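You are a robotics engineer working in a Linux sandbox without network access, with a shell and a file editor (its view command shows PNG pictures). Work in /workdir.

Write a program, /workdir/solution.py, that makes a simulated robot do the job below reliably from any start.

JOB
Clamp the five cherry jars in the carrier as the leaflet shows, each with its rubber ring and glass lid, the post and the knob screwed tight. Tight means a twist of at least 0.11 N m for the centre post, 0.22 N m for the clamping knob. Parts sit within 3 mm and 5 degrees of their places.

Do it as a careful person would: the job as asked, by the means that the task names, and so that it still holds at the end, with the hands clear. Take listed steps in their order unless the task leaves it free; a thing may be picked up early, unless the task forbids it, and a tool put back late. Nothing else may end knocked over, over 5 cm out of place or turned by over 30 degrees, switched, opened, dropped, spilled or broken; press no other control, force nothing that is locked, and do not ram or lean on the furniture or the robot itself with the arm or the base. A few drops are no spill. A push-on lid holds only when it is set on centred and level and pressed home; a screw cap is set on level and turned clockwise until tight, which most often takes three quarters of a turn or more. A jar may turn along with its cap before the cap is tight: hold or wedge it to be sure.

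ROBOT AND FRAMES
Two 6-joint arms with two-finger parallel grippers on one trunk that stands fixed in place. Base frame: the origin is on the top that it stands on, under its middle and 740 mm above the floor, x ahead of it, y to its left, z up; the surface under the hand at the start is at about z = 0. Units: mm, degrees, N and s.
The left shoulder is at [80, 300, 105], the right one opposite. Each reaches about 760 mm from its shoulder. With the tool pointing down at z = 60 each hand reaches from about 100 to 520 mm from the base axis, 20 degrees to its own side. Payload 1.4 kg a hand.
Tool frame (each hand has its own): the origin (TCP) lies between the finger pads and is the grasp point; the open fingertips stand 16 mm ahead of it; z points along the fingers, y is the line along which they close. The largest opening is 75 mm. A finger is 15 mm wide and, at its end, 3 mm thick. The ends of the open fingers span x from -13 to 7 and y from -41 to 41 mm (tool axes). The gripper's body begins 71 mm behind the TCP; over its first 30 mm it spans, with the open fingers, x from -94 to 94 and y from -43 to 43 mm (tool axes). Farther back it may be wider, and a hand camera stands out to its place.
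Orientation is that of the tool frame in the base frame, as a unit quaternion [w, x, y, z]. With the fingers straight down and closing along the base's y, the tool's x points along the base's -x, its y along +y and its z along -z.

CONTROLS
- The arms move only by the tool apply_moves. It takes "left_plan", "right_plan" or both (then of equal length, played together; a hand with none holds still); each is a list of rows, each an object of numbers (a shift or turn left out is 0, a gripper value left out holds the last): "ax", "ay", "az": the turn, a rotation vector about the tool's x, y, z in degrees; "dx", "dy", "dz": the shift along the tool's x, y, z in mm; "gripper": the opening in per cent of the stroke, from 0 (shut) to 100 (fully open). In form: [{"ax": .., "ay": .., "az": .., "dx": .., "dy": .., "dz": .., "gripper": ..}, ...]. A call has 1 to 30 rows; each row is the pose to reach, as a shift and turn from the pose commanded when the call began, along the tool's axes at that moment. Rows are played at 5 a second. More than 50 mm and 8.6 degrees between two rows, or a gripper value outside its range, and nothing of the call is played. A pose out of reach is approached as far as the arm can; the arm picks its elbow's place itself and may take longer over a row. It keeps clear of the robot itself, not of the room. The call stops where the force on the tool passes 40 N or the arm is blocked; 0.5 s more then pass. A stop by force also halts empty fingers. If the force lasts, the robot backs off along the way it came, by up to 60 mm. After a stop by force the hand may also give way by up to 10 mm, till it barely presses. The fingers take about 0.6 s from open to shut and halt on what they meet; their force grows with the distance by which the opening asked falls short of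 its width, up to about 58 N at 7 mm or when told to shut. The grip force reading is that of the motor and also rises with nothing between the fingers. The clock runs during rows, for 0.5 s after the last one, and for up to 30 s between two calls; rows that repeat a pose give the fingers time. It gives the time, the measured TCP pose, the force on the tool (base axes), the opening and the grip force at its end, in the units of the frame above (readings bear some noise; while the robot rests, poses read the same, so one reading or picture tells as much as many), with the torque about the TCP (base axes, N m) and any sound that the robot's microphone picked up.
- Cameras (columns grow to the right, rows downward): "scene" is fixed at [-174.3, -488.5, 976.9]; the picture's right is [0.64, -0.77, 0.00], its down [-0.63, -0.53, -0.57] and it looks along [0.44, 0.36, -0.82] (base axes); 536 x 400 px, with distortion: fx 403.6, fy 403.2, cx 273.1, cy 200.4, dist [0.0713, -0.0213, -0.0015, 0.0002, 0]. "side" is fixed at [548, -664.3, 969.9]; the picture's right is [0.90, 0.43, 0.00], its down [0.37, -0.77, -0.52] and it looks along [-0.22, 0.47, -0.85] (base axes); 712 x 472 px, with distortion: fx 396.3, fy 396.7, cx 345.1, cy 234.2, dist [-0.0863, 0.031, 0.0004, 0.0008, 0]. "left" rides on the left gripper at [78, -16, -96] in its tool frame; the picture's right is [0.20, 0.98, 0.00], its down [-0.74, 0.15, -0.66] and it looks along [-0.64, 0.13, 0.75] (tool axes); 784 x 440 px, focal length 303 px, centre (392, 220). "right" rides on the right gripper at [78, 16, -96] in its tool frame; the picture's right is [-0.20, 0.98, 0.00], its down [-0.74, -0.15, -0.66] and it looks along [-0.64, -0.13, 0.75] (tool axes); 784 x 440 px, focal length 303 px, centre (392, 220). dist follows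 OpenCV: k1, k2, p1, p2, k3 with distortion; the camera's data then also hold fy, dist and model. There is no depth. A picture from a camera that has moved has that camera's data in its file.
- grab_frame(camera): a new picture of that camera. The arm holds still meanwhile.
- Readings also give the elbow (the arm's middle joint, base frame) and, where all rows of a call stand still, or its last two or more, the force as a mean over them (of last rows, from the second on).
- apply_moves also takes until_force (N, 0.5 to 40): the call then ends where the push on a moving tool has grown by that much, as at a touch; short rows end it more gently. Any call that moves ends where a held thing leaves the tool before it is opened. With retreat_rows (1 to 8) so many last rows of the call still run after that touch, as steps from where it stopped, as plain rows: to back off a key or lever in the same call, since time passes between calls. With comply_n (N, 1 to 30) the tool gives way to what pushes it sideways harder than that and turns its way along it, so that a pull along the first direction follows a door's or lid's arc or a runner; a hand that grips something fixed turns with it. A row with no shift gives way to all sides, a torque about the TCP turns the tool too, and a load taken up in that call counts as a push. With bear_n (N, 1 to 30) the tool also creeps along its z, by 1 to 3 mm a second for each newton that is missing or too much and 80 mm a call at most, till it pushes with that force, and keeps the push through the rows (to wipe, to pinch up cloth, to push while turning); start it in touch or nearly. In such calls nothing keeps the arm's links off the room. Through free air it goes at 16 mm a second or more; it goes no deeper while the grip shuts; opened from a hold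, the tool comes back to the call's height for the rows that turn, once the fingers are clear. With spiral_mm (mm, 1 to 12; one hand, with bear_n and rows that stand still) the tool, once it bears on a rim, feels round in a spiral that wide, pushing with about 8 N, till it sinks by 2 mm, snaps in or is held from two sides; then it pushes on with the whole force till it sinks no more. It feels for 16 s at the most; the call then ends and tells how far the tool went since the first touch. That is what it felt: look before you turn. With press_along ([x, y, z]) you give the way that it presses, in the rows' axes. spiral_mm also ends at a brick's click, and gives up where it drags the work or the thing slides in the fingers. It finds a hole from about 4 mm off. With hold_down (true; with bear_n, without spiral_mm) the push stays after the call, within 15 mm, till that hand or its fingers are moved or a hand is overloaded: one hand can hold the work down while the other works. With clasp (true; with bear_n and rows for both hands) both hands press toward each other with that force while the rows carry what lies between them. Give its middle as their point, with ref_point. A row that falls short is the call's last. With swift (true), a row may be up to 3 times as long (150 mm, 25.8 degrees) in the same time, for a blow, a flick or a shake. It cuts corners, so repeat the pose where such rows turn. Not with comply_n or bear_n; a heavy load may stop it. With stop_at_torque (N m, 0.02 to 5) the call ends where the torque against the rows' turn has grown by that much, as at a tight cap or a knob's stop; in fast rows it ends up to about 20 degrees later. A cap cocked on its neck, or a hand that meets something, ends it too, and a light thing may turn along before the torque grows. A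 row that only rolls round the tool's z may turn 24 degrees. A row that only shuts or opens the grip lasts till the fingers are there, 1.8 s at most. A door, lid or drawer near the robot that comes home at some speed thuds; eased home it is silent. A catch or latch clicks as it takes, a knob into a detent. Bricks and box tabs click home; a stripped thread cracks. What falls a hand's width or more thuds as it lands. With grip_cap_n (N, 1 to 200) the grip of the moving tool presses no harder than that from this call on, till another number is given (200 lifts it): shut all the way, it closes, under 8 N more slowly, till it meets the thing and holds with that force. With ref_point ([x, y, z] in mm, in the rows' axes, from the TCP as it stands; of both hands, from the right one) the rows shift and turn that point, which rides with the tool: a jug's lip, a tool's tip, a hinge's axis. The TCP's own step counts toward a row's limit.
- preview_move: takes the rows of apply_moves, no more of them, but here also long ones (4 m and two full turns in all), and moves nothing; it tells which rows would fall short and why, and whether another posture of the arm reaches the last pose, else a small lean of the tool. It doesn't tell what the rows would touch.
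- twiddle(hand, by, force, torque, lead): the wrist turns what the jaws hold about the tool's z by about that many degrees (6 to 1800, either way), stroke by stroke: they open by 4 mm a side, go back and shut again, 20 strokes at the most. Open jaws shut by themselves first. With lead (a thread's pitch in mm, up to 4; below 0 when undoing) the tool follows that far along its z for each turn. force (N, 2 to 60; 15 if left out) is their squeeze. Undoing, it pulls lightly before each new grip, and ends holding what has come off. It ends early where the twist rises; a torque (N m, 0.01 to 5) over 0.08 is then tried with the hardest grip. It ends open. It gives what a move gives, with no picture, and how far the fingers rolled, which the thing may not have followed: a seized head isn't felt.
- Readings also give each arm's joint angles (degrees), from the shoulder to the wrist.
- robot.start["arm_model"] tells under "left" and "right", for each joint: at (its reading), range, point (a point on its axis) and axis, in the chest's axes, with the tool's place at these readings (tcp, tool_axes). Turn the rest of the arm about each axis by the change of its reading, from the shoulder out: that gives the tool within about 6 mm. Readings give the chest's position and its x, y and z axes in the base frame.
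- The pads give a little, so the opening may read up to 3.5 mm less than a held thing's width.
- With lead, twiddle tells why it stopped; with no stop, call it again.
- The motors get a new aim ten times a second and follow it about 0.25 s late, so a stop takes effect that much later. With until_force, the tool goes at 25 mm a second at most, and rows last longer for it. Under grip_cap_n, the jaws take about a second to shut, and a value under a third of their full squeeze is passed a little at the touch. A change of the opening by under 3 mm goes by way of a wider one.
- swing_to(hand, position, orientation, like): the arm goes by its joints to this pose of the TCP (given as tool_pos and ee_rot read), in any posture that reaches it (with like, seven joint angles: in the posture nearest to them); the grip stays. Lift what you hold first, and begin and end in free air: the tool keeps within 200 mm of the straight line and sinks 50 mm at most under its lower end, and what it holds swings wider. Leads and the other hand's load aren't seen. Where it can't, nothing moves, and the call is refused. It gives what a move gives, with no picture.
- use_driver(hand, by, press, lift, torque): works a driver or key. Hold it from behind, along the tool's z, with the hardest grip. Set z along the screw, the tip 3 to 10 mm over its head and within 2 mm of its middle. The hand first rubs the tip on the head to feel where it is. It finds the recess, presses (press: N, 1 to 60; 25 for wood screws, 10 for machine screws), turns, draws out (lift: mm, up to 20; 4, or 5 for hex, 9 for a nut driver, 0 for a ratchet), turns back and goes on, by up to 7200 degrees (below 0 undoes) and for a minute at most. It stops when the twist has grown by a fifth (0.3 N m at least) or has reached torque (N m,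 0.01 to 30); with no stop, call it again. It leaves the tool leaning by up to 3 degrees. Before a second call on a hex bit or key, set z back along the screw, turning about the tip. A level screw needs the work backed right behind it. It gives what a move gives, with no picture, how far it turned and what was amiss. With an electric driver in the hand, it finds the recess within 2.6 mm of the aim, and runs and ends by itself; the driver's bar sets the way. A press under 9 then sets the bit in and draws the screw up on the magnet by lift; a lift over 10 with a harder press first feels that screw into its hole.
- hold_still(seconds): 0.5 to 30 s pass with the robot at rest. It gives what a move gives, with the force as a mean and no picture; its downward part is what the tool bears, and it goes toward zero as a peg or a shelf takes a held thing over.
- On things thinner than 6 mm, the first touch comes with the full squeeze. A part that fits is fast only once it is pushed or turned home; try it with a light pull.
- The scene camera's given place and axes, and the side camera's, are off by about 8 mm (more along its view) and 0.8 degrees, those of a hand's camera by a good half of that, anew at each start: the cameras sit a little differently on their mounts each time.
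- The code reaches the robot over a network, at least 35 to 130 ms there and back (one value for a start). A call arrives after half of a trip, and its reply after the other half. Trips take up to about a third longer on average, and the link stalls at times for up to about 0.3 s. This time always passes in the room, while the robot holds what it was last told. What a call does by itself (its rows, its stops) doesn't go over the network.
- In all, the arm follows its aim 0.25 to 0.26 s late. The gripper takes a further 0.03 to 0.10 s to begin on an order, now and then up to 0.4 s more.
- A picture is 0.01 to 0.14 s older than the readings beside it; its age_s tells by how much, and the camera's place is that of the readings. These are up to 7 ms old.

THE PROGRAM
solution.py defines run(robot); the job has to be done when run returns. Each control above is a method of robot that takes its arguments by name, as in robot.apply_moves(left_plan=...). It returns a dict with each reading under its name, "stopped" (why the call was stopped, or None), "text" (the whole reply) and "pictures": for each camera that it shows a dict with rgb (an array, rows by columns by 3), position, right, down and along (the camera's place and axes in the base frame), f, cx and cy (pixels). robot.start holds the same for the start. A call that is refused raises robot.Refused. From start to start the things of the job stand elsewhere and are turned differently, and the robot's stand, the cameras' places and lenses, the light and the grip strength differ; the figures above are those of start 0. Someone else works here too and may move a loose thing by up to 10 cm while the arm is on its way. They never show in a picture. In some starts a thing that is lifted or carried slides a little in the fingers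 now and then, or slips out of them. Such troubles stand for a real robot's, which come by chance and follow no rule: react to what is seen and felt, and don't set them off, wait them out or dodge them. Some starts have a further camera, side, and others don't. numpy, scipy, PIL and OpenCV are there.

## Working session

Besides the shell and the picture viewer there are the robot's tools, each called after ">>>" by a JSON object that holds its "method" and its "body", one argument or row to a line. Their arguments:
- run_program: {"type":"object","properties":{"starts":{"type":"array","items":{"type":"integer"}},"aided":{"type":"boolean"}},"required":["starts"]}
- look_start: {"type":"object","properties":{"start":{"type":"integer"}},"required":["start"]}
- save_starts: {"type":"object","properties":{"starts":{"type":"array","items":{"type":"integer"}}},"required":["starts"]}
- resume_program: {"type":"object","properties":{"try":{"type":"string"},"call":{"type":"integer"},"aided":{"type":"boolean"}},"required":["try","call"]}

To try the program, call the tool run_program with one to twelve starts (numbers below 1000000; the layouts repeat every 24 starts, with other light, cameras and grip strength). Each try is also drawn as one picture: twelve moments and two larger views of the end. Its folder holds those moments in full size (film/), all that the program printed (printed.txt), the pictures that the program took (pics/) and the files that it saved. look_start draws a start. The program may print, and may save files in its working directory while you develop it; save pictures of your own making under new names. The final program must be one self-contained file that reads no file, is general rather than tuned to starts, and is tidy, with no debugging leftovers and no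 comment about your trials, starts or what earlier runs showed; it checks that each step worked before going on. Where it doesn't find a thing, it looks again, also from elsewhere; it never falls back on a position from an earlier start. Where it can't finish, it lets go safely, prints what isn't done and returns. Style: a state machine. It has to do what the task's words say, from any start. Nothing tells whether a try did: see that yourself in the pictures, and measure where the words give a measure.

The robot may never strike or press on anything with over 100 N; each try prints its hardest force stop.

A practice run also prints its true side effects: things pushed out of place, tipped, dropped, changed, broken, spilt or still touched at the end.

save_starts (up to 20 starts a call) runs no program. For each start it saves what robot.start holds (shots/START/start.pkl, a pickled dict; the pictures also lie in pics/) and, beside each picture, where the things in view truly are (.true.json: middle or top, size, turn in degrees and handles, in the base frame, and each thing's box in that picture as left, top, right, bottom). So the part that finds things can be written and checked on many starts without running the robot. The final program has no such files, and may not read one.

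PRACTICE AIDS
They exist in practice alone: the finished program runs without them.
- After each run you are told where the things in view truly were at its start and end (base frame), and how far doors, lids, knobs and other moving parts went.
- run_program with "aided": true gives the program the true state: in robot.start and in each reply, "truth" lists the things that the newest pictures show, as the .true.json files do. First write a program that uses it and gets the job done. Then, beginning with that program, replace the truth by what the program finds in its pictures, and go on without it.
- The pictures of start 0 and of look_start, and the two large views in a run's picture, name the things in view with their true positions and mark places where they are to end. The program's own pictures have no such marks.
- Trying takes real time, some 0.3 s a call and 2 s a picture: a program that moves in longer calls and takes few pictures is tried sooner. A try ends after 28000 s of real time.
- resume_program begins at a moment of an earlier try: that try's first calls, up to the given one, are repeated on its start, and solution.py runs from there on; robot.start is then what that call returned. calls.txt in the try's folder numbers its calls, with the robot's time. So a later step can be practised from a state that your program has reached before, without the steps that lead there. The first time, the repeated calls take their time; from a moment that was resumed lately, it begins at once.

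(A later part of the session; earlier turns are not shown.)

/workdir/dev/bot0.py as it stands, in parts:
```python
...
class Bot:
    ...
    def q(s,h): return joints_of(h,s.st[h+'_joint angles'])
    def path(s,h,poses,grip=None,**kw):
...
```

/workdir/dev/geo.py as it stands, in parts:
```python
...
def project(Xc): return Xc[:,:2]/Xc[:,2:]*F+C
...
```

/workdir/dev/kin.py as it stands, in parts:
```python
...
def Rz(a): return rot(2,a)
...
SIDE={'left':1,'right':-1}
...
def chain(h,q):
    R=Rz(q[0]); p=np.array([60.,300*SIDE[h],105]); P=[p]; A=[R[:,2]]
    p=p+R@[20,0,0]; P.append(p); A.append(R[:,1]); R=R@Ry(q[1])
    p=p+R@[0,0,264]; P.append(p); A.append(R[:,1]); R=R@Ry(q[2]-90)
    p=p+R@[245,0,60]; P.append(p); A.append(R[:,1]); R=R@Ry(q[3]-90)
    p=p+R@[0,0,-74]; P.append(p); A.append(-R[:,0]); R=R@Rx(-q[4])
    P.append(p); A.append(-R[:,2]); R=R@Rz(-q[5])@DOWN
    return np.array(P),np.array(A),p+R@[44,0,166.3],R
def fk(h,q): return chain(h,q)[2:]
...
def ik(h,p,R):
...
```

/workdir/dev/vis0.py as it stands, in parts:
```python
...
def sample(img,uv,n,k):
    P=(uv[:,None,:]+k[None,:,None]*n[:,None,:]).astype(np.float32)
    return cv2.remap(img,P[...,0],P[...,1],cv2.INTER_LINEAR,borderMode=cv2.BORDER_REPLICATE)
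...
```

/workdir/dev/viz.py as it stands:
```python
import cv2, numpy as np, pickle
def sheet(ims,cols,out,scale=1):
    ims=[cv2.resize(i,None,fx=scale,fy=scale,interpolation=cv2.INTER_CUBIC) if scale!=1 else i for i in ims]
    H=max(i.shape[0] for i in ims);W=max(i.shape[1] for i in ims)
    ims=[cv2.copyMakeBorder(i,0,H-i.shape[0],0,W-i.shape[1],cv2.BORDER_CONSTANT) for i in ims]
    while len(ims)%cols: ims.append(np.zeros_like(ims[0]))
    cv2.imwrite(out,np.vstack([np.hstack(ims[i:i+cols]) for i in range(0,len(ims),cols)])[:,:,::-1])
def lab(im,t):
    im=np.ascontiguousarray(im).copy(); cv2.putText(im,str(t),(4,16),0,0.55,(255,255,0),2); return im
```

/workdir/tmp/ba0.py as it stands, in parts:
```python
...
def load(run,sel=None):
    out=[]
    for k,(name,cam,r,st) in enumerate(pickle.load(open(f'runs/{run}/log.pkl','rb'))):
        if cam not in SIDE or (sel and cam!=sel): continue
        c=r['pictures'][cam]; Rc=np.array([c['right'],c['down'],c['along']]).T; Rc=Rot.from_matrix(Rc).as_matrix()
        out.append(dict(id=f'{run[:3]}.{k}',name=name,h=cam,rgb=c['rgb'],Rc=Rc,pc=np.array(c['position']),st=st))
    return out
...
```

>>> {"method": "run_program", "body": {
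  "starts": [0,3],
  "aided": true
}}

```text
start 0: the program ran to its end; ended at 69 s after 47 calls; force stops 0; side effects: none; picture: runs/007_start0/film.png
truly, at the start (base frame, mm): jar carrier middle [302.0, -48.0, 11.0], turned -80.0 degrees; cherry jar middle [366.0, 282.0, 38.0], turned 0.0 degrees; rubber ring middle [513.0, 394.0, 18.0], turned 176.0 degrees; glass lid middle [184.0, -499.0, 7.0], turned 73.0 degrees; cherry jar middle [248.0, 194.0, 38.0], turned 130.0 degrees; rubber ring middle [507.0, 314.0, 18.0], turned 176.0 degrees; glass lid middle [162.0, -372.0, 7.0], turned -24.0 degrees; cherry jar middle [692.0, 243.0, 38.0], turned -174.0 degrees; rubber ring middle [501.0, 234.0, 18.0], turned 176.0 degrees; glass lid middle [648.0, -426.0, 7.0], turned 36.0 degrees; cherry jar middle [180.0, 327.0, 38.0], turned -131.0 degrees; rubber ring middle [496.0, 154.0, 18.0], turned 176.0 degrees; glass lid middle [150.0, -226.0, 7.0], turned 71.0 degrees; cherry jar middle [196.0, 428.0, 38.0], turned 43.0 degrees; rubber ring middle [490.0, 75.0, 18.0], turned 176.0 degrees; glass lid middle [275.0, -353.0, 7.0], turned -73.0 degrees
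truly, at the end (base frame, mm): jar carrier middle [302.0, -48.0, 11.0], turned -80.0 degrees; cherry jar middle [366.0, 282.0, 38.0], turned 0.0 degrees; rubber ring middle [513.0, 394.0, 18.0], turned 176.0 degrees; glass lid middle [184.0, -499.0, 7.0], turned 73.0 degrees; cherry jar middle [248.0, 194.0, 38.0], turned 130.0 degrees; rubber ring middle [507.0, 314.0, 18.0], turned 176.0 degrees; glass lid middle [162.0, -372.0, 7.0], turned -24.0 degrees; cherry jar middle [692.0, 243.0, 38.0], turned -174.0 degrees; rubber ring middle [501.0, 234.0, 18.0], turned 176.0 degrees; glass lid middle [648.0, -426.0, 7.0], turned 36.0 degrees; cherry jar middle [180.0, 327.0, 38.0], turned -131.0 degrees; rubber ring middle [496.0, 154.0, 18.0], turned 176.0 degrees; glass lid middle [150.0, -226.0, 7.0], turned 71.0 degrees; cherry jar middle [196.0, 428.0, 38.0], turned 43.0 degrees; rubber ring middle [490.0, 75.0, 18.0], turned 176.0 degrees; glass lid middle [275.0, -353.0, 7.0], turned -73.0 degrees
joint left [ 0. 10. 70. 70.  0.  0.] err [0.2 0.3 0.  0.5 0.2 0.2] pos err [-1.5  0.8 -2.2] t 1.8
joint left [70.  0. 90. 85.  0.  0.] err [-0.2 -0.5  0.6 -0.5 -0.2  0.1] pos err [ 0.3 -0.3 -0.7] t 5.0
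joint left [ 0.  0. 70. 70.  0.  0.] err [-0.6 -0.3  0.2  0.3 -0.4 -0.7] pos err [-2.7 -2.7  0.4] t 19.0
joint right [ 0. 10. 70. 70.  0.  0.] err [-0.3  0.4 -0.5  0.5 -0.3 -0.2] pos err [-0.  -1.3 -0.3] t 20.8
joint right [-70.   0.  90.  85.   0.   0.] err [-0.2  0.1  0.  -0.4  0.2 -0.3] pos err [-1.3 -2.4 -0.4] t 23.9
joint right [ 0.  0. 70. 70.  0.  0.] err [-0.2  0.3 -0.4  0.4 -0.2 -0.1] pos err [-0.3 -0.7 -0.1] t 38.0
joint right [  0. -20.  90. -10.   0.   0.] err [-0.2 -0.3  0.2  0.5 -0.3  0. ] pos err [-0.5 -0.2 -2.2] t 41.0
joint left [-45.   0.  80.  50.   0.   0.] err [-0.5  0.2 -0.4  0.4 -0.6 -0.4] pos err [-1.4 -1.   0.2] t 43.6
joint right [ 12.9 -13.8  80.3  75.2 -55.8 -57.8] err [ 0.1 -0.2  0.2 -0.8  0.7  0.9] pos err [ 1.3 -0.6 -0.2] t 47.8
joint left [-45   0  80  50   0   0] err [-0.4  0.2 -0.4  0.5 -0.6 -0.4] pos err [-1.3 -1.1  0.4] t 49.2
joint left [-45   0  80  50   0  45] err [-0.3  0.1  0.1  0.1 -0.2 -0.4] pos err [-1.4 -0.9 -1.5] t 51.6
joint left [-45   0  80  50   0  90] err [-0.1  0.   0.2 -0.1 -0.1 -0.5] pos err [-0.4 -0.2 -1.8] t 54.0
joint left [-45   0  80  50   0 -45] err [-0.2  0.   0.1  0.  -0.1  0.3] pos err [-0.7 -0.1 -0.8] t 58.6
joint left [-45   0  80  50   0 -90] err [0.  0.1 0.1 0.  0.1 0.3] pos err [ 0.3 -0.  -2. ] t 61.1
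joint left [-45.   0.  80.  50.   0.  90.] err [-0.1 -0.1  0.1 -0.1 -0.  -0.2] pos err [-0.6 -0.4 -0.3] t 68.9

start 3: the program ran to its end; ended at 40 s after 30 calls; force stops 0; side effects: none; picture: runs/007_start3/film.png
truly, at the start (base frame, mm): jar carrier middle [200.0, -98.0, 11.0], turned 96.0 degrees; cherry jar middle [182.0, 85.0, 38.0], turned 93.0 degrees; rubber ring middle [423.0, 326.0, 18.0], turned 176.0 degrees; glass lid middle [317.0, -538.0, 7.0], turned -46.0 degrees; cherry jar middle [284.0, 166.0, 38.0], turned 177.0 degrees; rubber ring middle [418.0, 246.0, 18.0], turned 176.0 degrees; glass lid middle [572.0, -601.0, 7.0], turned -96.0 degrees; cherry jar middle [283.0, 79.0, 38.0], turned -80.0 degrees; rubber ring middle [413.0, 166.0, 18.0], turned 176.0 degrees; glass lid middle [286.0, -433.0, 7.0], turned -105.0 degrees; cherry jar middle [83.0, 135.0, 38.0], turned 37.0 degrees; rubber ring middle [407.0, 86.0, 18.0], turned 176.0 degrees; glass lid middle [329.0, -295.0, 7.0], turned -54.0 degrees; cherry jar middle [282.0, 353.0, 38.0], turned -113.0 degrees; rubber ring middle [402.0, 6.0, 18.0], turned 176.0 degrees; glass lid middle [371.0, -163.0, 7.0], turned -109.0 degrees
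truly, at the end (base frame, mm): jar carrier middle [200.0, -98.0, 11.0], turned 96.0 degrees; cherry jar middle [182.0, 85.0, 38.0], turned 93.0 degrees; rubber ring middle [423.0, 326.0, 18.0], turned 176.0 degrees; glass lid middle [317.0, -538.0, 7.0], turned -46.0 degrees; cherry jar middle [284.0, 166.0, 38.0], turned 177.0 degrees; rubber ring middle [418.0, 246.0, 18.0], turned 176.0 degrees; glass lid middle [572.0, -601.0, 7.0], turned -96.0 degrees; cherry jar middle [283.0, 79.0, 38.0], turned -80.0 degrees; rubber ring middle [413.0, 166.0, 18.0], turned 176.0 degrees; glass lid middle [286.0, -433.0, 7.0], turned -105.0 degrees; cherry jar middle [83.0, 135.0, 38.0], turned 37.0 degrees; glass lid middle [329.0, -295.0, 7.0], turned -54.0 degrees; cherry jar middle [282.0, 353.0, 38.0], turned -113.0 degrees; rubber ring middle [402.0, 6.0, 18.0], turned 176.0 degrees; glass lid middle [371.0, -163.0, 7.0], turned -109.0 degrees; clamping star middle [470.0, -371.0, 12.0], turned -97.0 degrees
joint left [ 0. 10. 70. 70.  0.  0.] err [-0.2  0.2  0.   0.3 -0.2 -0.2] pos err [-0.5 -0.6 -1.3] t 1.8
joint left [70.  0. 90. 85.  0.  0.] err [-0.3 -0.4  0.3 -0.2 -0.2 -0.6] pos err [ 1.  -0.7  0.3] t 5.0
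joint left [ 0.  0. 70. 70.  0.  0.] err [-0.3 -0.1  0.   0.5 -0.1  0.2] pos err [-2.2 -1.2 -0.5] t 19.8
joint right [ 0. 10. 70. 70.  0.  0.] err [-0.2 -0.1  0.4  0.1  0.  -0.1] pos err [-1.2 -1.1 -1.5] t 21.6
joint right [-70.   0.  90.  85.   0.   0.] err [ 0.2  0.   0.1 -0.3  0.1 -0.3] pos err [ 0.7 -1.  -0.5] t 24.8
joint right [ 0.  0. 70. 70.  0.  0.] err [ 0.   0.   0.1 -0.1  0.1  0.2] pos err [ 0.3 -0.1 -0.7] t 39.6
```

```bash
cd /workdir && python3 -c "
import sys; sys.path.insert(0,'dev')
from viz import *
L=pickle.load(open('runs/007_start0/log.pkl','rb'))
im=lambda i:(255*(L[i][2]['pictures'][L[i][1]]['rgb']/255.)**.55).astype(np.uint8)
print([(l[0],l[3][l[1]+'_finger_gap']) for l in L])
sheet([lab(im(i)[0:290,250:540],L[i][0]) for i in (12,13,14,15,16,18)],3,'tmp/a.png',2.2)
sheet([lab(im(i)[130:,90:720],L[i][0]) for i in (0,4,6,10)],2,'tmp/b.png',1.5)
"
```

```text
[('open100', 74.9), ('open75', 56.2), ('open50', 38.2), ('open25', 19.1), ('open0', 0.0), ('open100', 74.5), ('open100', 74.9), ('open75', 56.2), ('open50', 38.2), ('open25', 19.1), ('open0', 0.0), ('open100', 74.9), ('roll0', 74.9), ('roll45', 74.9), ('roll90', 74.9), ('roll-45', 74.9), ('roll-90', 74.9), ('shut', 74.9), ('shut', 74.9)]
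```

View /workdir/tmp/a.png

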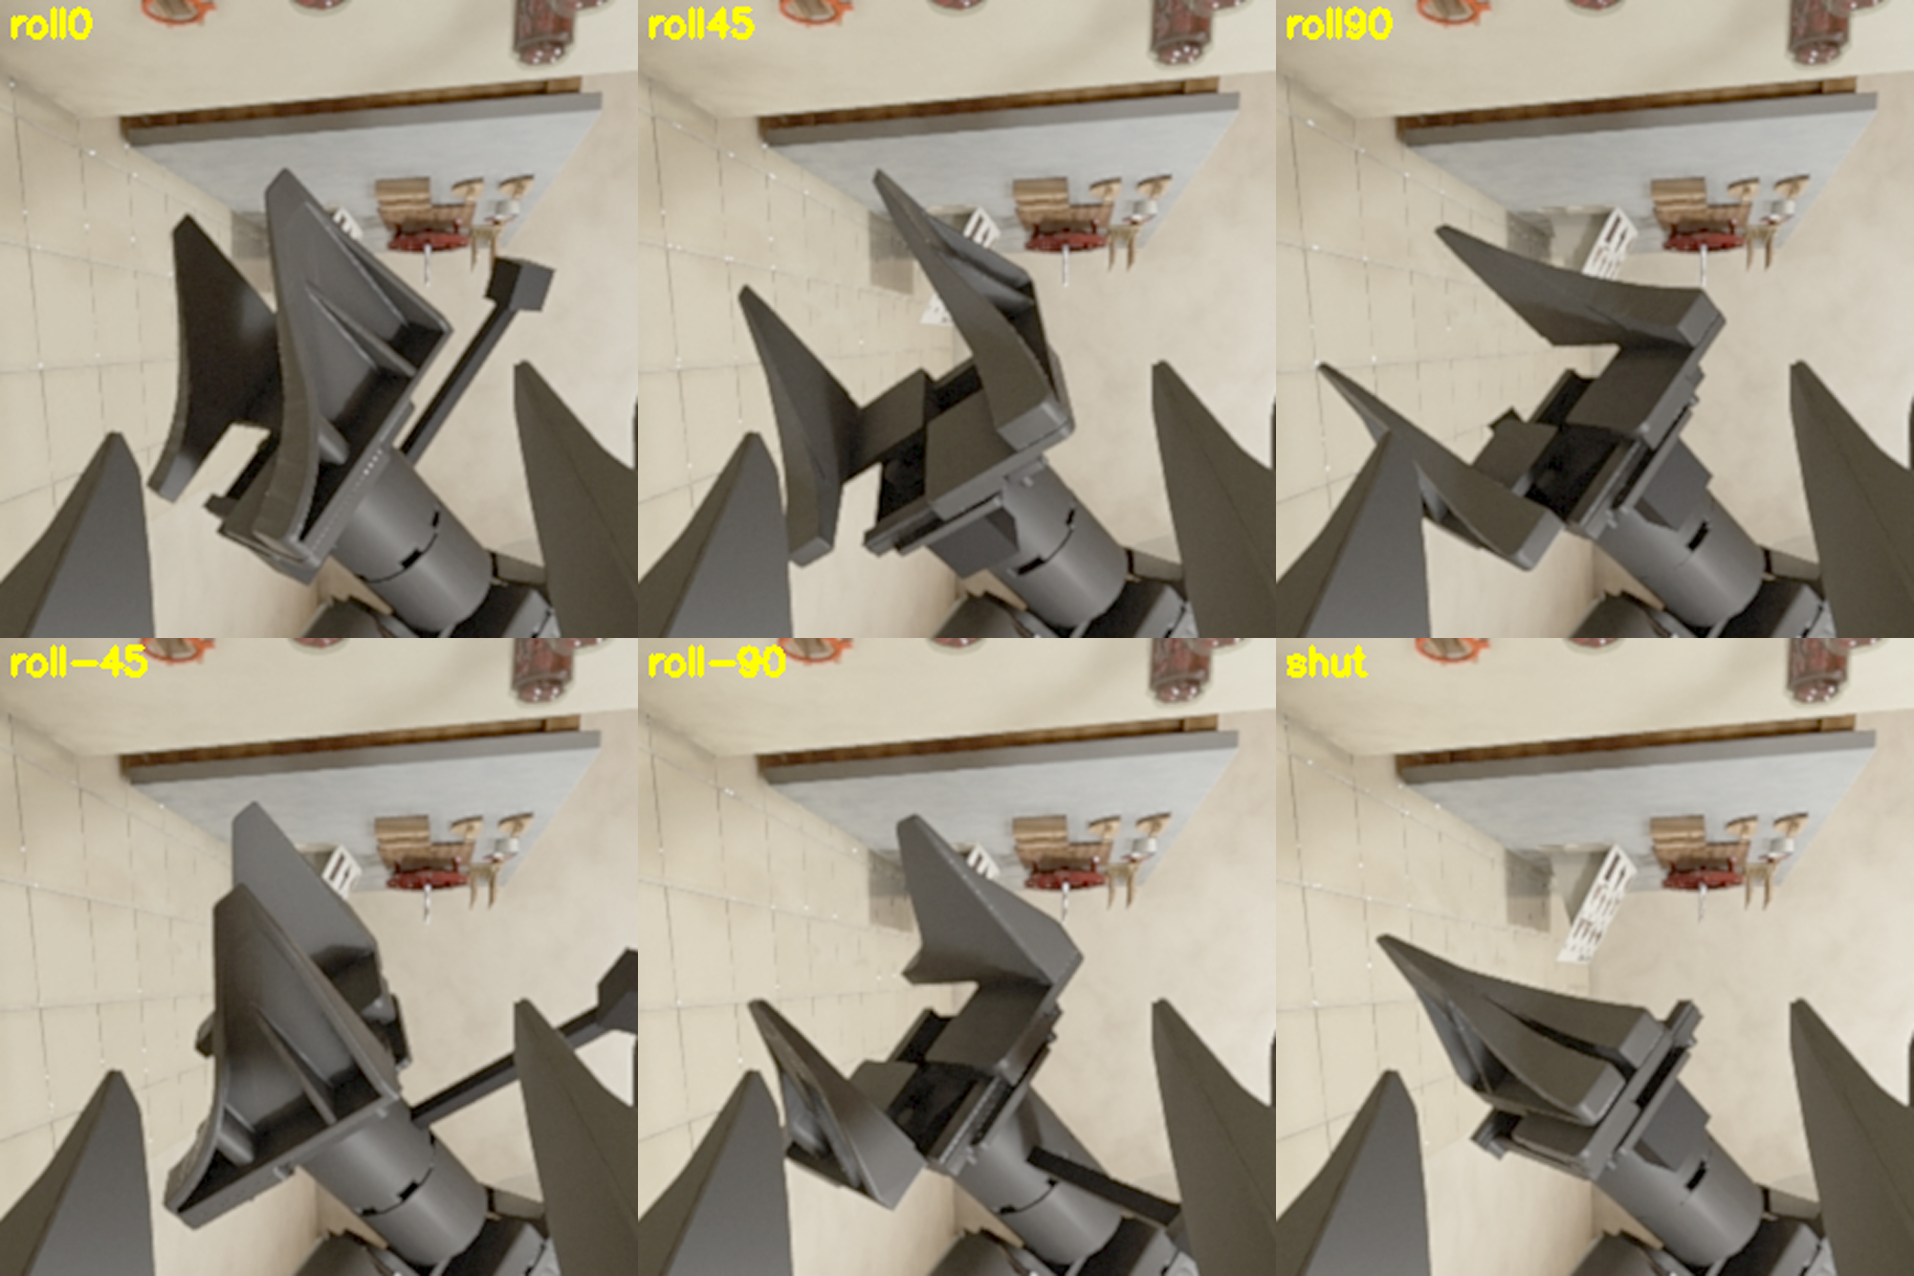

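View /workdir/tmp/b.png

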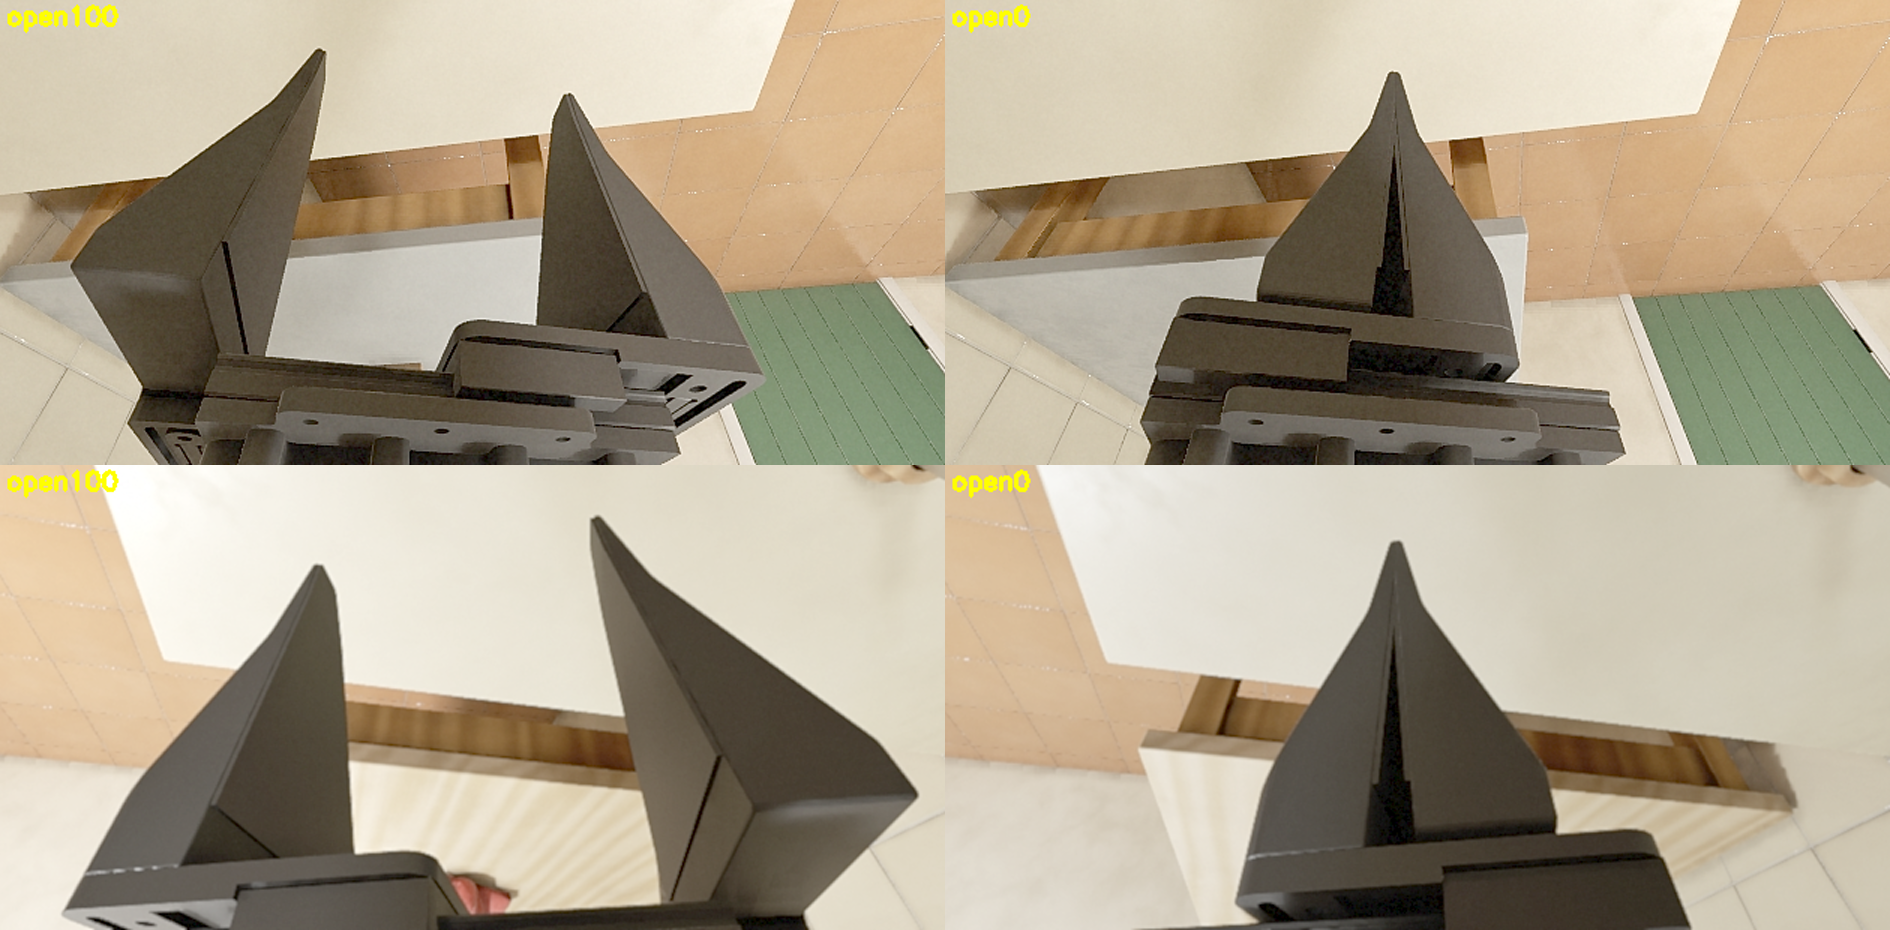

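```bash
cd /workdir && cat > tmp/fing.py <<'E'
exec(open('dev/kin.py').read()); exec(open('dev/geo.py').read()); exec(open('dev/vis0.py').read()); exec(open('dev/viz.py').read())
import os
from scipy.optimize import least_squares
np.set_printoptions(precision=2,suppress=True,linewidth=170)
CP=np.array([78.2,16.2,-96.5]); CR=Rot.from_rotvec([-29.501,-36.25,96.817],degrees=True).as_matrix()
# everything in the right hand's frame; left pictures are mirrored
IM=[]
for s in sorted(map(int,os.listdir('shots'))):
    d=pickle.load(open(f'shots/{s}/start.pkl','rb'))
    for h in SIDE: IM.append(((s,h),d['pictures'][h]['rgb'],75.))
for s in (0,3):
    for name,h,r,st in pickle.load(open(f'runs/007_start{s}/log.pkl','rb'))[:12]:
        IM.append(((s,h),r['pictures'][h]['rgb'],st[h+'_finger_gap']))
IM=[(k,np.ascontiguousarray(im[:,::-1] if k[1]=='left' else im),g) for k,im,g in IM]
px=lambda x,y:np.array([(x%945)/1.5+90,(y-465)/1.5+130])
def tri(a,b,sg):
    A=[];B=[]
    for uv,g in ((a,37.5),(b,0)):
        v=CR@np.r_[(uv-C)/F,1]; v/=np.linalg.norm(v); M=np.eye(3)-np.outer(v,v); A.append(M); B.append(M@(CP-[0,sg*g,0]))
    return np.linalg.solve(sum(A),sum(B))
def ony(a,y):
    v=CR@np.r_[(a-C)/F,1]; return CP+v*(y-CP[1])/v[1]
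print(tri(px(599,517),px(1400,542),1),tri(px(316,566),px(1392,542),-1))
print(tri(px(655,579),px(1421,603),1),tri(px(272,634),px(1371,606),-1))
print(tri(px(878,739),px(1544,770),1),tri(px(127,797),px(1266,795),-1))
print(tri(px(917,794),px(1556,815),1),tri(px(85,872),px(1252,855),-1))
print(tri(px(718,755),px(1409,782),1),tri(px(218,805),px(1376,783),-1))
print([ony(px(*a),-38)for a in ((335,593),(343,700),(349,790),(352,853))],[ony(px(*a),38) for a in ((592,548),(615,660),(640,770),(661,870))])
E
python3 tmp/fing.py
```

```text
[11.47  3.11  4.81] [11.22  0.9   5.52]
[ 12.47   7.91 -22.45] [ 12.27  -3.4  -20.81]
[ 12.03  24.62 -62.22] [ 10.42 -20.21 -59.42]
[ 11.39  24.71 -69.06] [ 11.85 -19.35 -70.69]
[ 11.26   4.19 -61.67] [ 10.24  -1.36 -60.88]
[array([ -3.82, -38.  ,  11.31]), array([-23.88, -38.  , -14.52]), array([-38.88, -38.  , -34.69]), array([-47.84, -38.  , -48.13])] [array([ 4.81, 38.  ,  1.19]), array([-12.06,  38.  , -22.63]), array([-24.32,  38.  , -44.67]), array([-35.67,  38.  , -61.32])]
```

```bash
cd /workdir && cat >> tmp/fing.py <<'E'
P0=np.array([[7,22,-59],[7,22.4,-50],[8,5.7,-11],[7,1.5,16],[7,0,16],[-3,0,15],[-22,1,-8],[-36,2,-29],[-44,3,-42]],float)
NS=[3,16,12,1,5,12,10,6]
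def pts(P,gap):
    X=[];T=[];S=[]
    for sg in (1,-1):
        Q=(P+[0,gap/2,0])*[1,sg,1]
        for a,b,n in zip(Q,Q[1:],NS):
            f=(np.arange(n)+1)/(n+1); X.append(a+np.outer(f,b-a)); T.append(np.tile((b-a)*sg,(n,1)))
    return np.vstack(X),np.vstack(T)
def proj(X,m): return project((X-CP-m[:3])@Rot.from_rotvec(m[3:],degrees=True).as_matrix()@CR)
def normals(X,T,m):
    uv=proj(X,m); d=proj(X+.01*T,m)-uv; n=np.c_[d[:,1],-d[:,0]]; return uv,n/np.linalg.norm(n,axis=1)[:,None]
IM=[(k,im,g,cv2.GaussianBlur(im.astype(np.float32).mean(2),(0,0),.7)) for k,im,g in IM if g>35]
keys=list(dict.fromkeys(k for k,*_ in IM)); M={k:np.zeros(6) for k in keys}
X,T=pts(P0,75); uv,n=normals(X,T,np.zeros(6))
G=np.stack(np.meshgrid(*[np.arange(-16,16.1,1.5)]*3),-1).reshape(-1,3)
UV=project(((X[None]-CP-G[:,None])@CR).reshape(-1,3)).reshape(len(G),-1,2).astype(np.float32)
for k,im,g,gr in IM:
    if g<74 or M[k].any(): continue
    L=np.log(cv2.GaussianBlur(gr,(0,0),1.5)+20)
    f=lambda o:cv2.remap(L,(UV[...,0]+o*n[:,0]).astype(np.float32),(UV[...,1]+o*n[:,1]).astype(np.float32),cv2.INTER_LINEAR)
    sc=(f(3)-f(-3)).mean(1); M[k][:3]=G[sc.argmax()]+1e-6
P=P0.copy()
for reach in (8,6,4,3,2,2):
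    meas=[]
    for k,im,g,gr in IM:
        X,T=pts(P,g); uv,n=normals(X,T,M[k]); kk=np.arange(-reach-1,reach+1.01,.5)
        s=sample(gr,uv,n,kk); d=s[:,2:]-s[:,:-2]; j=np.clip(d.argmax(1),1,d.shape[1]-2); N=np.arange(len(j)); a,b,c=d[N,j-1],d[N,j],d[N,j+1]
        off=kk[1:-1][j]+.25*np.clip((a-c)/np.minimum(a-2*b+c,-1e-6),-2,2)
        meas.append((uv+off[:,None]*n,n,(b>12)*1.))
    def res(x,only=None):
        Pp=x[:P.size].reshape(-1,3); r=[]
        for (k,im,g,gr),(uv,n,w) in zip(IM,meas):
            i=keys.index(k); r.append(((proj(pts(Pp,g)[0],x[P.size+6*i:P.size+6*i+6])-uv)*n).sum(1)*w/.3)
        m=x[P.size:].reshape(-1,6)
        return np.r_[np.concatenate(r),(m/[5,5,5,.5,.5,.5]).ravel(),(Pp-P0).ravel()/3,(Pp[4]-[7,0,16])*[3,10,3]]
    from scipy.sparse import lil_matrix
    x0=np.r_[P.ravel(),np.concatenate([M[k] for k in keys])]; r=res(x0); sp=lil_matrix((len(r),len(x0)),dtype=int); m=len(X)
    sp[:len(IM)*m,:P.size]=1; sp[-P.size-3:,:P.size]=1
    for a,(k,*_) in enumerate(IM): i=keys.index(k); sp[a*m:a*m+m,P.size+6*i:P.size+6*i+6]=1
    for a in range(6*len(keys)): sp[len(IM)*m+a,P.size+a]=1
    from scipy.optimize._numdiff import approx_derivative
    x=x0
    for it in range(3):
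        r=res(x); J=approx_derivative(res,x,sparsity=sp,method='2-point',abs_step=1e-4).tocsr(); w=np.ones(len(r)); w[:len(IM)*m]=1/(1+(r[:len(IM)*m]*.3/(reach/3))**2)**2
        Jw=J.multiply(w[:,None]).tocsr(); x=x-np.linalg.solve((J.T@Jw).toarray(),Jw.T@r)
    P=x[:P.size].reshape(-1,3)
    for i,k in enumerate(keys): M[k]=x[P.size+6*i:P.size+6*i+6]
    r=res(x)[:len(IM)*m].reshape(len(IM),-1)*.3
    print(reach,np.median(np.abs(r)),np.percentile(np.abs(r),90))
print(P.round(2).tolist()); A=np.array([M[k] for k in keys]); print(A.mean(0),A.std(0),(A[:,:3]@CR).std(0),np.abs(A).max(0)); print(M[0,'left'],M[0,'right']); print(np.median(r,0)); print(np.sort(np.median(np.abs(r),1))[-8:])
pickle.dump((P,M),open('tmp/fing.pkl','wb'))
E
time python3 tmp/fing.py | tail -n +7
```

```text
8 0.0 2.621678049548125
6 0.0 1.1599419959170574
4 0.0 0.38101606805381155
3 0.0 0.16929170157582613
2 0.0 0.05560683299593822
2 0.0 0.043119872542060574
[[6.94, 23.15, -59.44], [9.74, 21.34, -57.39], [10.36, 2.69, -11.18], [7.83, 5.17, 5.38], [6.84, 0.14, 15.37], [-1.8, 0.22, 8.41], [-17.01, 0.74, -12.75], [-34.18, 1.16, -37.91], [-38.83, 1.87, -47.93]]
[-0.2  -6.56  3.34  0.07  0.05  0.06] [ 7.86 10.99  8.91  0.47  0.3   0.37] [10.86  8.21  8.76] [16.4  18.61 29.51  1.39  1.23  1.46]
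[ -0.19 -16.15  12.01  -1.39   0.52   0.29] [ 13.49 -13.03 -21.66   0.34   0.19   0.64]
[0. 0. 0. 0. 0. 0. 0. 0. 0. 0. 0. 0. 0. 0. 0. 0. 0. 0. 0. 0. 0. 0. 0. 0. 0. 0. 0. 0. 0. 0. 0. 0. 0. 0. 0. 0. 0. 0. 0. 0. 0. 0. 0. 0. 0. 0. 0. 0. 0. 0. 0. 0. 0. 0. 0. 0.
 0. 0. 0. 0. 0. 0. 0. 0. 0. 0. 0. 0. 0. 0. 0. 0. 0. 0. 0. 0. 0. 0. 0. 0. 0. 0. 0. 0. 0. 0. 0. 0. 0. 0. 0. 0. 0. 0. 0. 0. 0. 0. 0. 0. 0. 0. 0. 0. 0. 0. 0. 0. 0. 0. 0. 0.
 0. 0. 0. 0. 0. 0. 0. 0. 0. 0. 0. 0. 0. 0. 0. 0. 0. 0.]
[0. 0. 0. 0. 0. 0. 0. 0.]
real	0m17.176s
user	0m16.927s
sys	0m0.520s
```

```bash
cd /workdir && sed -i 's/np.tile((b-a)\*sg,(n,1))/np.tile((a-b)*sg,(n,1))/' tmp/fing.py && time python3 tmp/fing.py | tail -n +7
```

```text
8 0.1507989211207673 0.5625615532588116
6 0.08660297596361399 0.2836457381442842
4 0.08037487853581038 0.2972931661859402
3 0.07638087233166393 0.2948370053474917
2 0.0742434788983192 0.2947581080958864
2 0.07618630514751557 0.29111467884204
[[5.29, 24.3, -59.53], [6.79, 22.54, -48.18], [6.62, 7.36, -11.44], [6.45, 2.75, 15.26], [6.94, -0.05, 15.62], [-4.44, -0.04, 15.76], [-17.15, -0.01, 1.76], [-40.16, 1.53, -23.67], [-50.96, 2.27, -35.73]]
[ 0.56  0.26  0.3  -0.05  0.01 -0.1 ] [4.2  2.87 4.24 0.27 0.32 0.27] [2.85 2.74 5.31] [ 9.64  7.95 10.38  0.8   0.88  0.73]
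[ 4.25 -1.29 -6.56 -0.01  0.04  0.16] [-3.5  -0.83  7.73  0.27  0.02  0.05]
[ 0.    0.   -1.51  0.01  0.    0.    0.    0.    0.   -0.   -0.   -0.   -0.    0.    0.    0.    0.02  0.    0.   -0.03 -0.04  0.    0.   -0.01  0.    0.    0.    0.
 -0.    0.   -0.    0.    0.03  0.   -0.01 -0.01  0.    0.02  0.    0.    0.    0.    0.    0.    0.    0.    0.    0.    0.    0.    0.    0.02  0.    0.   -0.01  0.
  0.    0.    0.    0.01  0.    0.    0.    0.02 -0.    0.   -0.03  0.02  0.    0.   -0.    0.    0.02  0.    0.   -0.   -0.02 -0.    0.   -0.   -0.01 -0.   -0.   -0.01
  0.02  0.02  0.04  0.02  0.    0.    0.    0.   -0.01  0.   -0.    0.    0.    0.03 -0.02  0.    0.01  0.    0.01  0.01  0.03  0.01  0.01  0.02  0.    0.01  0.02  0.
  0.01  0.03  0.04  0.    0.    0.05  0.02  0.    0.    0.    0.02  0.01  0.05 -0.    0.02  0.03  0.    0.02]
[0.12 0.13 0.13 0.13 0.14 0.18 0.18 0.2 ]
real	0m17.240s
user	0m17.285s
sys	0m0.383s
```

```bash
cd /workdir && cat > tmp/err.py <<'E'
exec(open('dev/kin.py').read()); import pickle
np.set_printoptions(precision=1,suppress=True,linewidth=170)
CP=np.array([78.2,16.2,-96.5]); CR=Rot.from_rotvec([-29.501,-36.25,96.817],degrees=True).as_matrix()
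PF,MM=pickle.load(open('tmp/fing.pkl','rb'))
def mount(s,h):
    m=MM[s,h]; p=CP+m[:3]; R=Rot.from_rotvec(m[3:],degrees=True).as_matrix()@CR
    if h=='left': My=np.diag([1,-1,1.]); p=My@p; R=My@R@np.diag([-1,1,1.])
    return p,R
def grav(h,q):
    P,A,p,R=chain(h,q)
    ms=[(1.4,(P[1]+P[2])/2,1),(1.0,(P[2]+P[3])/2,2),(.45,(P[3]+P[4])/2,3),(.35,P[4]+R@[0,0,20],4),(.7,P[4]+R@[5,0,80],5)]
    return np.array([sum(m*A[j]@np.cross((c-P[j])/1000,[0,0,-9.81]) for m,c,k in ms if k>=j) for j in range(6)])
if __name__=='__main__':
  V,OB,D=pickle.load(open('tmp/ba3.pkl','rb'))
  for v in V:
    h=v['h']; cp,cr=mount(0,h); R=v['R']@cr.T; p=v['p']-R@cp; q=ik(h,p,R)
    p0,R0=fk(h,v['q']); Z=Rz(-q[0])
    print(v['id'],v['q'].round(0),q-v['q'],grav(h,v['q'])[1:5],'tcp',Z@(p-p0),p-p0,Rot.from_matrix(Z@R@R0.T@Z.T).as_rotvec(degrees=True))
E
python3 tmp/err.py
```

```text
005.4 [41. 25. 88. 67. -0. 43.] [-0.6  3.5 -4.4  4.8  1.9 -3.4] [ 8.4  4.9 -0.   0. ] tcp [ -2.7 -11.1  -1.5] [  5.1 -10.2  -1.5] [-1.8  3.9  2.9]
005.5 [  33.   18.   94.   72.  -26. -113.] [ 2.4  0.5 -0.7  1.3  3.4  1.3] [ 7.3  4.8 -0.1  0.2] tcp [-4.3  4.  -1.6] [-5.8  0.9 -1.6] [-3.4  1.7  1.5]
005.6 [ 43. -12. 132.  28.  -9. -25.] [ 0.5  4.7 -5.7  6.4  1.9 -0.4] [3.8 5.6 0.8 0.1] tcp [ 1.  -3.2 -0.1] [ 3.  -1.6 -0.1] [-1.8  5.4 -0.1]
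005.7 [ 66.  27.  85.  80.  35. 100.] [-1.4  2.4 -2.4  3.   2.5 -3.8] [ 8.4  4.6 -0.3 -0.3] tcp [ -5.6 -15.3   0.4] [ 11.4 -11.7   0.4] [-1.8  5.2  2.1]
005.8 [ -0.  21.  98.  33. -31. -55.] [ 0.8  3.6 -4.4  4.9  0.9 -2.2] [8.4 5.5 0.7 0.3] tcp [ 1.7  2.8 -9.5] [ 1.7  2.9 -9.5] [-1.6  3.   2.1]
005.9 [27. 45. 58. 77. 47. 79.] [-0.2  4.5 -7.4  5.9  1.3 -3. ] [10.8  4.9 -0.  -0.4] tcp [-0.3 -4.9  0.6] [ 2.  -4.5  0.6] [-1.2  5.3  1.9]
005.10 [  24.   47.   55.   83.   19. -108.] [-0.2  5.1 -8.9  6.9  0.5 -3.1] [10.9  4.8 -0.1 -0.2] tcp [ 4.1 -1.6 -0.5] [ 4.4  0.2 -0.5] [-0.1  4.1  2.8]
005.11 [-9. 42. 59. 77.  2. 55.] [ 1.5  3.2 -4.8  4.4  1.4 -1.3] [10.5  5.   0.   0. ] tcp [-3.1  6.6 -2.5] [-2.2  7.  -2.5] [-1.4  2.9  2.8]
005.12 [-10.  14. 103.  38. -18. -46.] [ 1.2  2.9 -2.6  3.   1.  -1.1] [7.4 5.4 0.6 0.2] tcp [-1.   5.2 -9. ] [-0.1  5.2 -9. ] [-1.3  3.   1.8]
005.13 [  -5.   35.   67.   79.  -10. -111.] [ 0.8  4.4 -6.6  5.9  0.7 -1.8] [ 9.7  4.9 -0.   0.1] tcp [ 1.2  4.3 -2.7] [ 1.5  4.2 -2.7] [-0.6  3.4  2.6]
005.14 [  3.   3. 121.  19.  13.   6.] [ 0.5  3.  -2.   2.4  0.8 -1.7] [ 5.9  5.6  0.9 -0.1] tcp [ -0.7  -0.2 -10.5] [ -0.7  -0.3 -10.5] [-1.6  3.7  1.3]
005.15 [ 16.  -7. 134.  22.  26.  26.] [-0.1  3.6 -2.5  2.5  0.7 -2.3] [ 4.3  5.3  0.7 -0.2] tcp [-1.  -4.  -7.2] [ 0.1 -4.1 -7.2] [-1.6  4.7  1.4]
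005.16 [  -8.   11.  111.   63.  -37. -111.] [ 1.1  3.2 -3.3  3.1  0.8 -1.2] [ 6.2  4.6 -0.1  0.3] tcp [ 1.7  4.  -3.1] [ 2.2  3.8 -3.1] [-0.7  2.3  2.2]
005.17 [  1.   9. 105.  69.   6. 111.] [ 1.2  3.5 -3.5  3.7  1.  -1.6] [ 6.1  4.8 -0.1 -0. ] tcp [-1.3  4.1 -2.5] [-1.4  4.1 -2.5] [-0.8  3.8  2.9]
005.18 [ -8. -14. 134.  12.  33.  16.] [ 4.1  2.8 -0.7  2.1  5.4  1.2] [ 3.8  5.8  1.1 -0.2] tcp [-2.4 10.8 -9.7] [-1.6 10.9 -9.7] [-2.9  3.6 -0.5]
005.19 [ -51.   21.   82.   77.  -45. -102.] [ 1.9  2.  -1.4  2.3  0.2  0. ] [7.9 5.  0.  0.4] tcp [-5.3 12.1 -6.4] [ 5.7 11.9 -6.4] [-0.1  2.9  1.9]
005.20 [  2.  21.  84.  76.  49. 112.] [ 0.8  5.7 -7.7  6.8  0.2 -1.6] [ 7.9  4.9 -0.  -0.4] tcp [ 6.8  5.4 -2.1] [ 6.5  5.8 -2.1] [-0.   6.   1.9]
005.21 [-31.  -3. 104.  50. -10. -28.] [ 2.5  2.4 -1.6  3.1  1.8 -0. ] [5.3 5.7 0.7 0.1] tcp [-4.5  9.6 -8.6] [ 0.7 10.6 -8.6] [-1.6  4.   1.7]
005.22 [-14.  -9. 128.  57.  15.  65.] [ 6.   4.  -1.8  3.1  4.9  4.4] [ 3.6  4.9  0.1 -0.1] tcp [-2.3 10.2 -5.6] [-0.8 10.4 -5.6] [-4.5  4.2  1.7]
005.23 [ -41.  -11.  134.   63.  -43. -111.] [ 3.7  1.8 -0.2 -0.6 -0.2  1.9] [ 2.9  4.5 -0.1  0.4] tcp [-4.3 13.  -4.9] [ 4.5 12.9 -4.9] [0.1 2.3 2.2]
005.24 [   5.    1.  118.   75.    4. -110.] [ 0.5  3.5 -3.1  2.8  0.6 -2.1] [ 4.5  4.4 -0.4 -0.1] tcp [4.5 0.9 0.1] [4.4 1.3 0.1] [-0.   3.4  2.7]
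004.27 [-8.  8. 97. 70.  5. 53.] [ 0.1  3.1 -3.1  3.5 -0.6  0.5] [ 6.3  5.1  0.1 -0. ] tcp [-0.3  2.4 -1.3] [ 0.   2.4 -1.3] [ 0.7  3.5 -0.5]
004.28 [-29.   9. 100.  78. -41. -90.] [ 1.   2.7 -2.6  2.4 -0.7  1.6] [ 6.1  4.7 -0.2  0.4] tcp [0.  6.8 0.2] [3.2 6.  0.2] [ 0.5  3.5 -0.3]
004.29 [   1.    7.   96.   81.   -4. -112.] [-0.5  2.8 -2.9  3.2 -0.5  0.2] [ 5.8  4.9 -0.1  0. ] tcp [-0.6 -1.2 -1.6] [-0.6 -1.2 -1.6] [ 0.4  3.1 -0.7]
004.30 [ -9. -24. 128.  43. -10. -15.] [-0.1  2.6 -0.5  0.9 -0.6  0.6] [2.4 5.7 0.8 0.1] tcp [-1.5  1.5 -9.2] [-1.3  1.8 -9.2] [ 0.8  3.2 -0.3]
004.31 [  2.  41.  66.  79.  41. 109.] [-0.2  3.9 -6.4  5.4 -0.6  0.2] [10.3  4.8 -0.1 -0.4] tcp [ 1.6  0.4 -2. ] [ 1.6  0.5 -2. ] [ 0.6  2.9 -0.4]
004.32 [-30.  40.  73.  72. -56. -85.] [ 0.5  3.1 -4.6  4.  -0.6  1.7] [10.1  4.8 -0.1  0.5] tcp [ 0.7  5.  -0.2] [ 3.1  4.  -0.2] [ 0.5  3.9 -0.5]
004.33 [   3.   33.   78.   70.   10. -110.] [-0.3  3.1 -4.7  4.6 -0.7  0.3] [ 9.4  4.9 -0.  -0.1] tcp [-0.4 -0.2 -2.6] [-0.4 -0.2 -2.6] [ 0.7  3.1 -0.6]
004.34 [-11.  21.  93.  38.  -6.   0.] [ 0.2  3.1 -3.9  4.4 -0.6  0.8] [8.5 5.5 0.7 0.1] tcp [-1.3  3.6 -5.7] [-0.6  3.8 -5.7] [ 0.9  3.7 -0.3]
004.35 [ -50.   33.   75.   72.   -2. -101.] [ 1.3  2.6 -3.4  4.4 -0.9  2. ] [ 9.4  4.9 -0.  -0. ] tcp [-5.8 11.7 -3.8] [ 5.1 12.1 -3.8] [ 0.8  3.7 -0.7]
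004.36 [-39.  24.  89.  62.  37.  95.] [ 0.8  3.1 -4.2  5.7 -1.4  2. ] [ 8.4  5.   0.1 -0.3] tcp [-2.4  9.7 -3.9] [ 4.1  9.1 -3.9] [ 1.5  3.4 -0.7]
```

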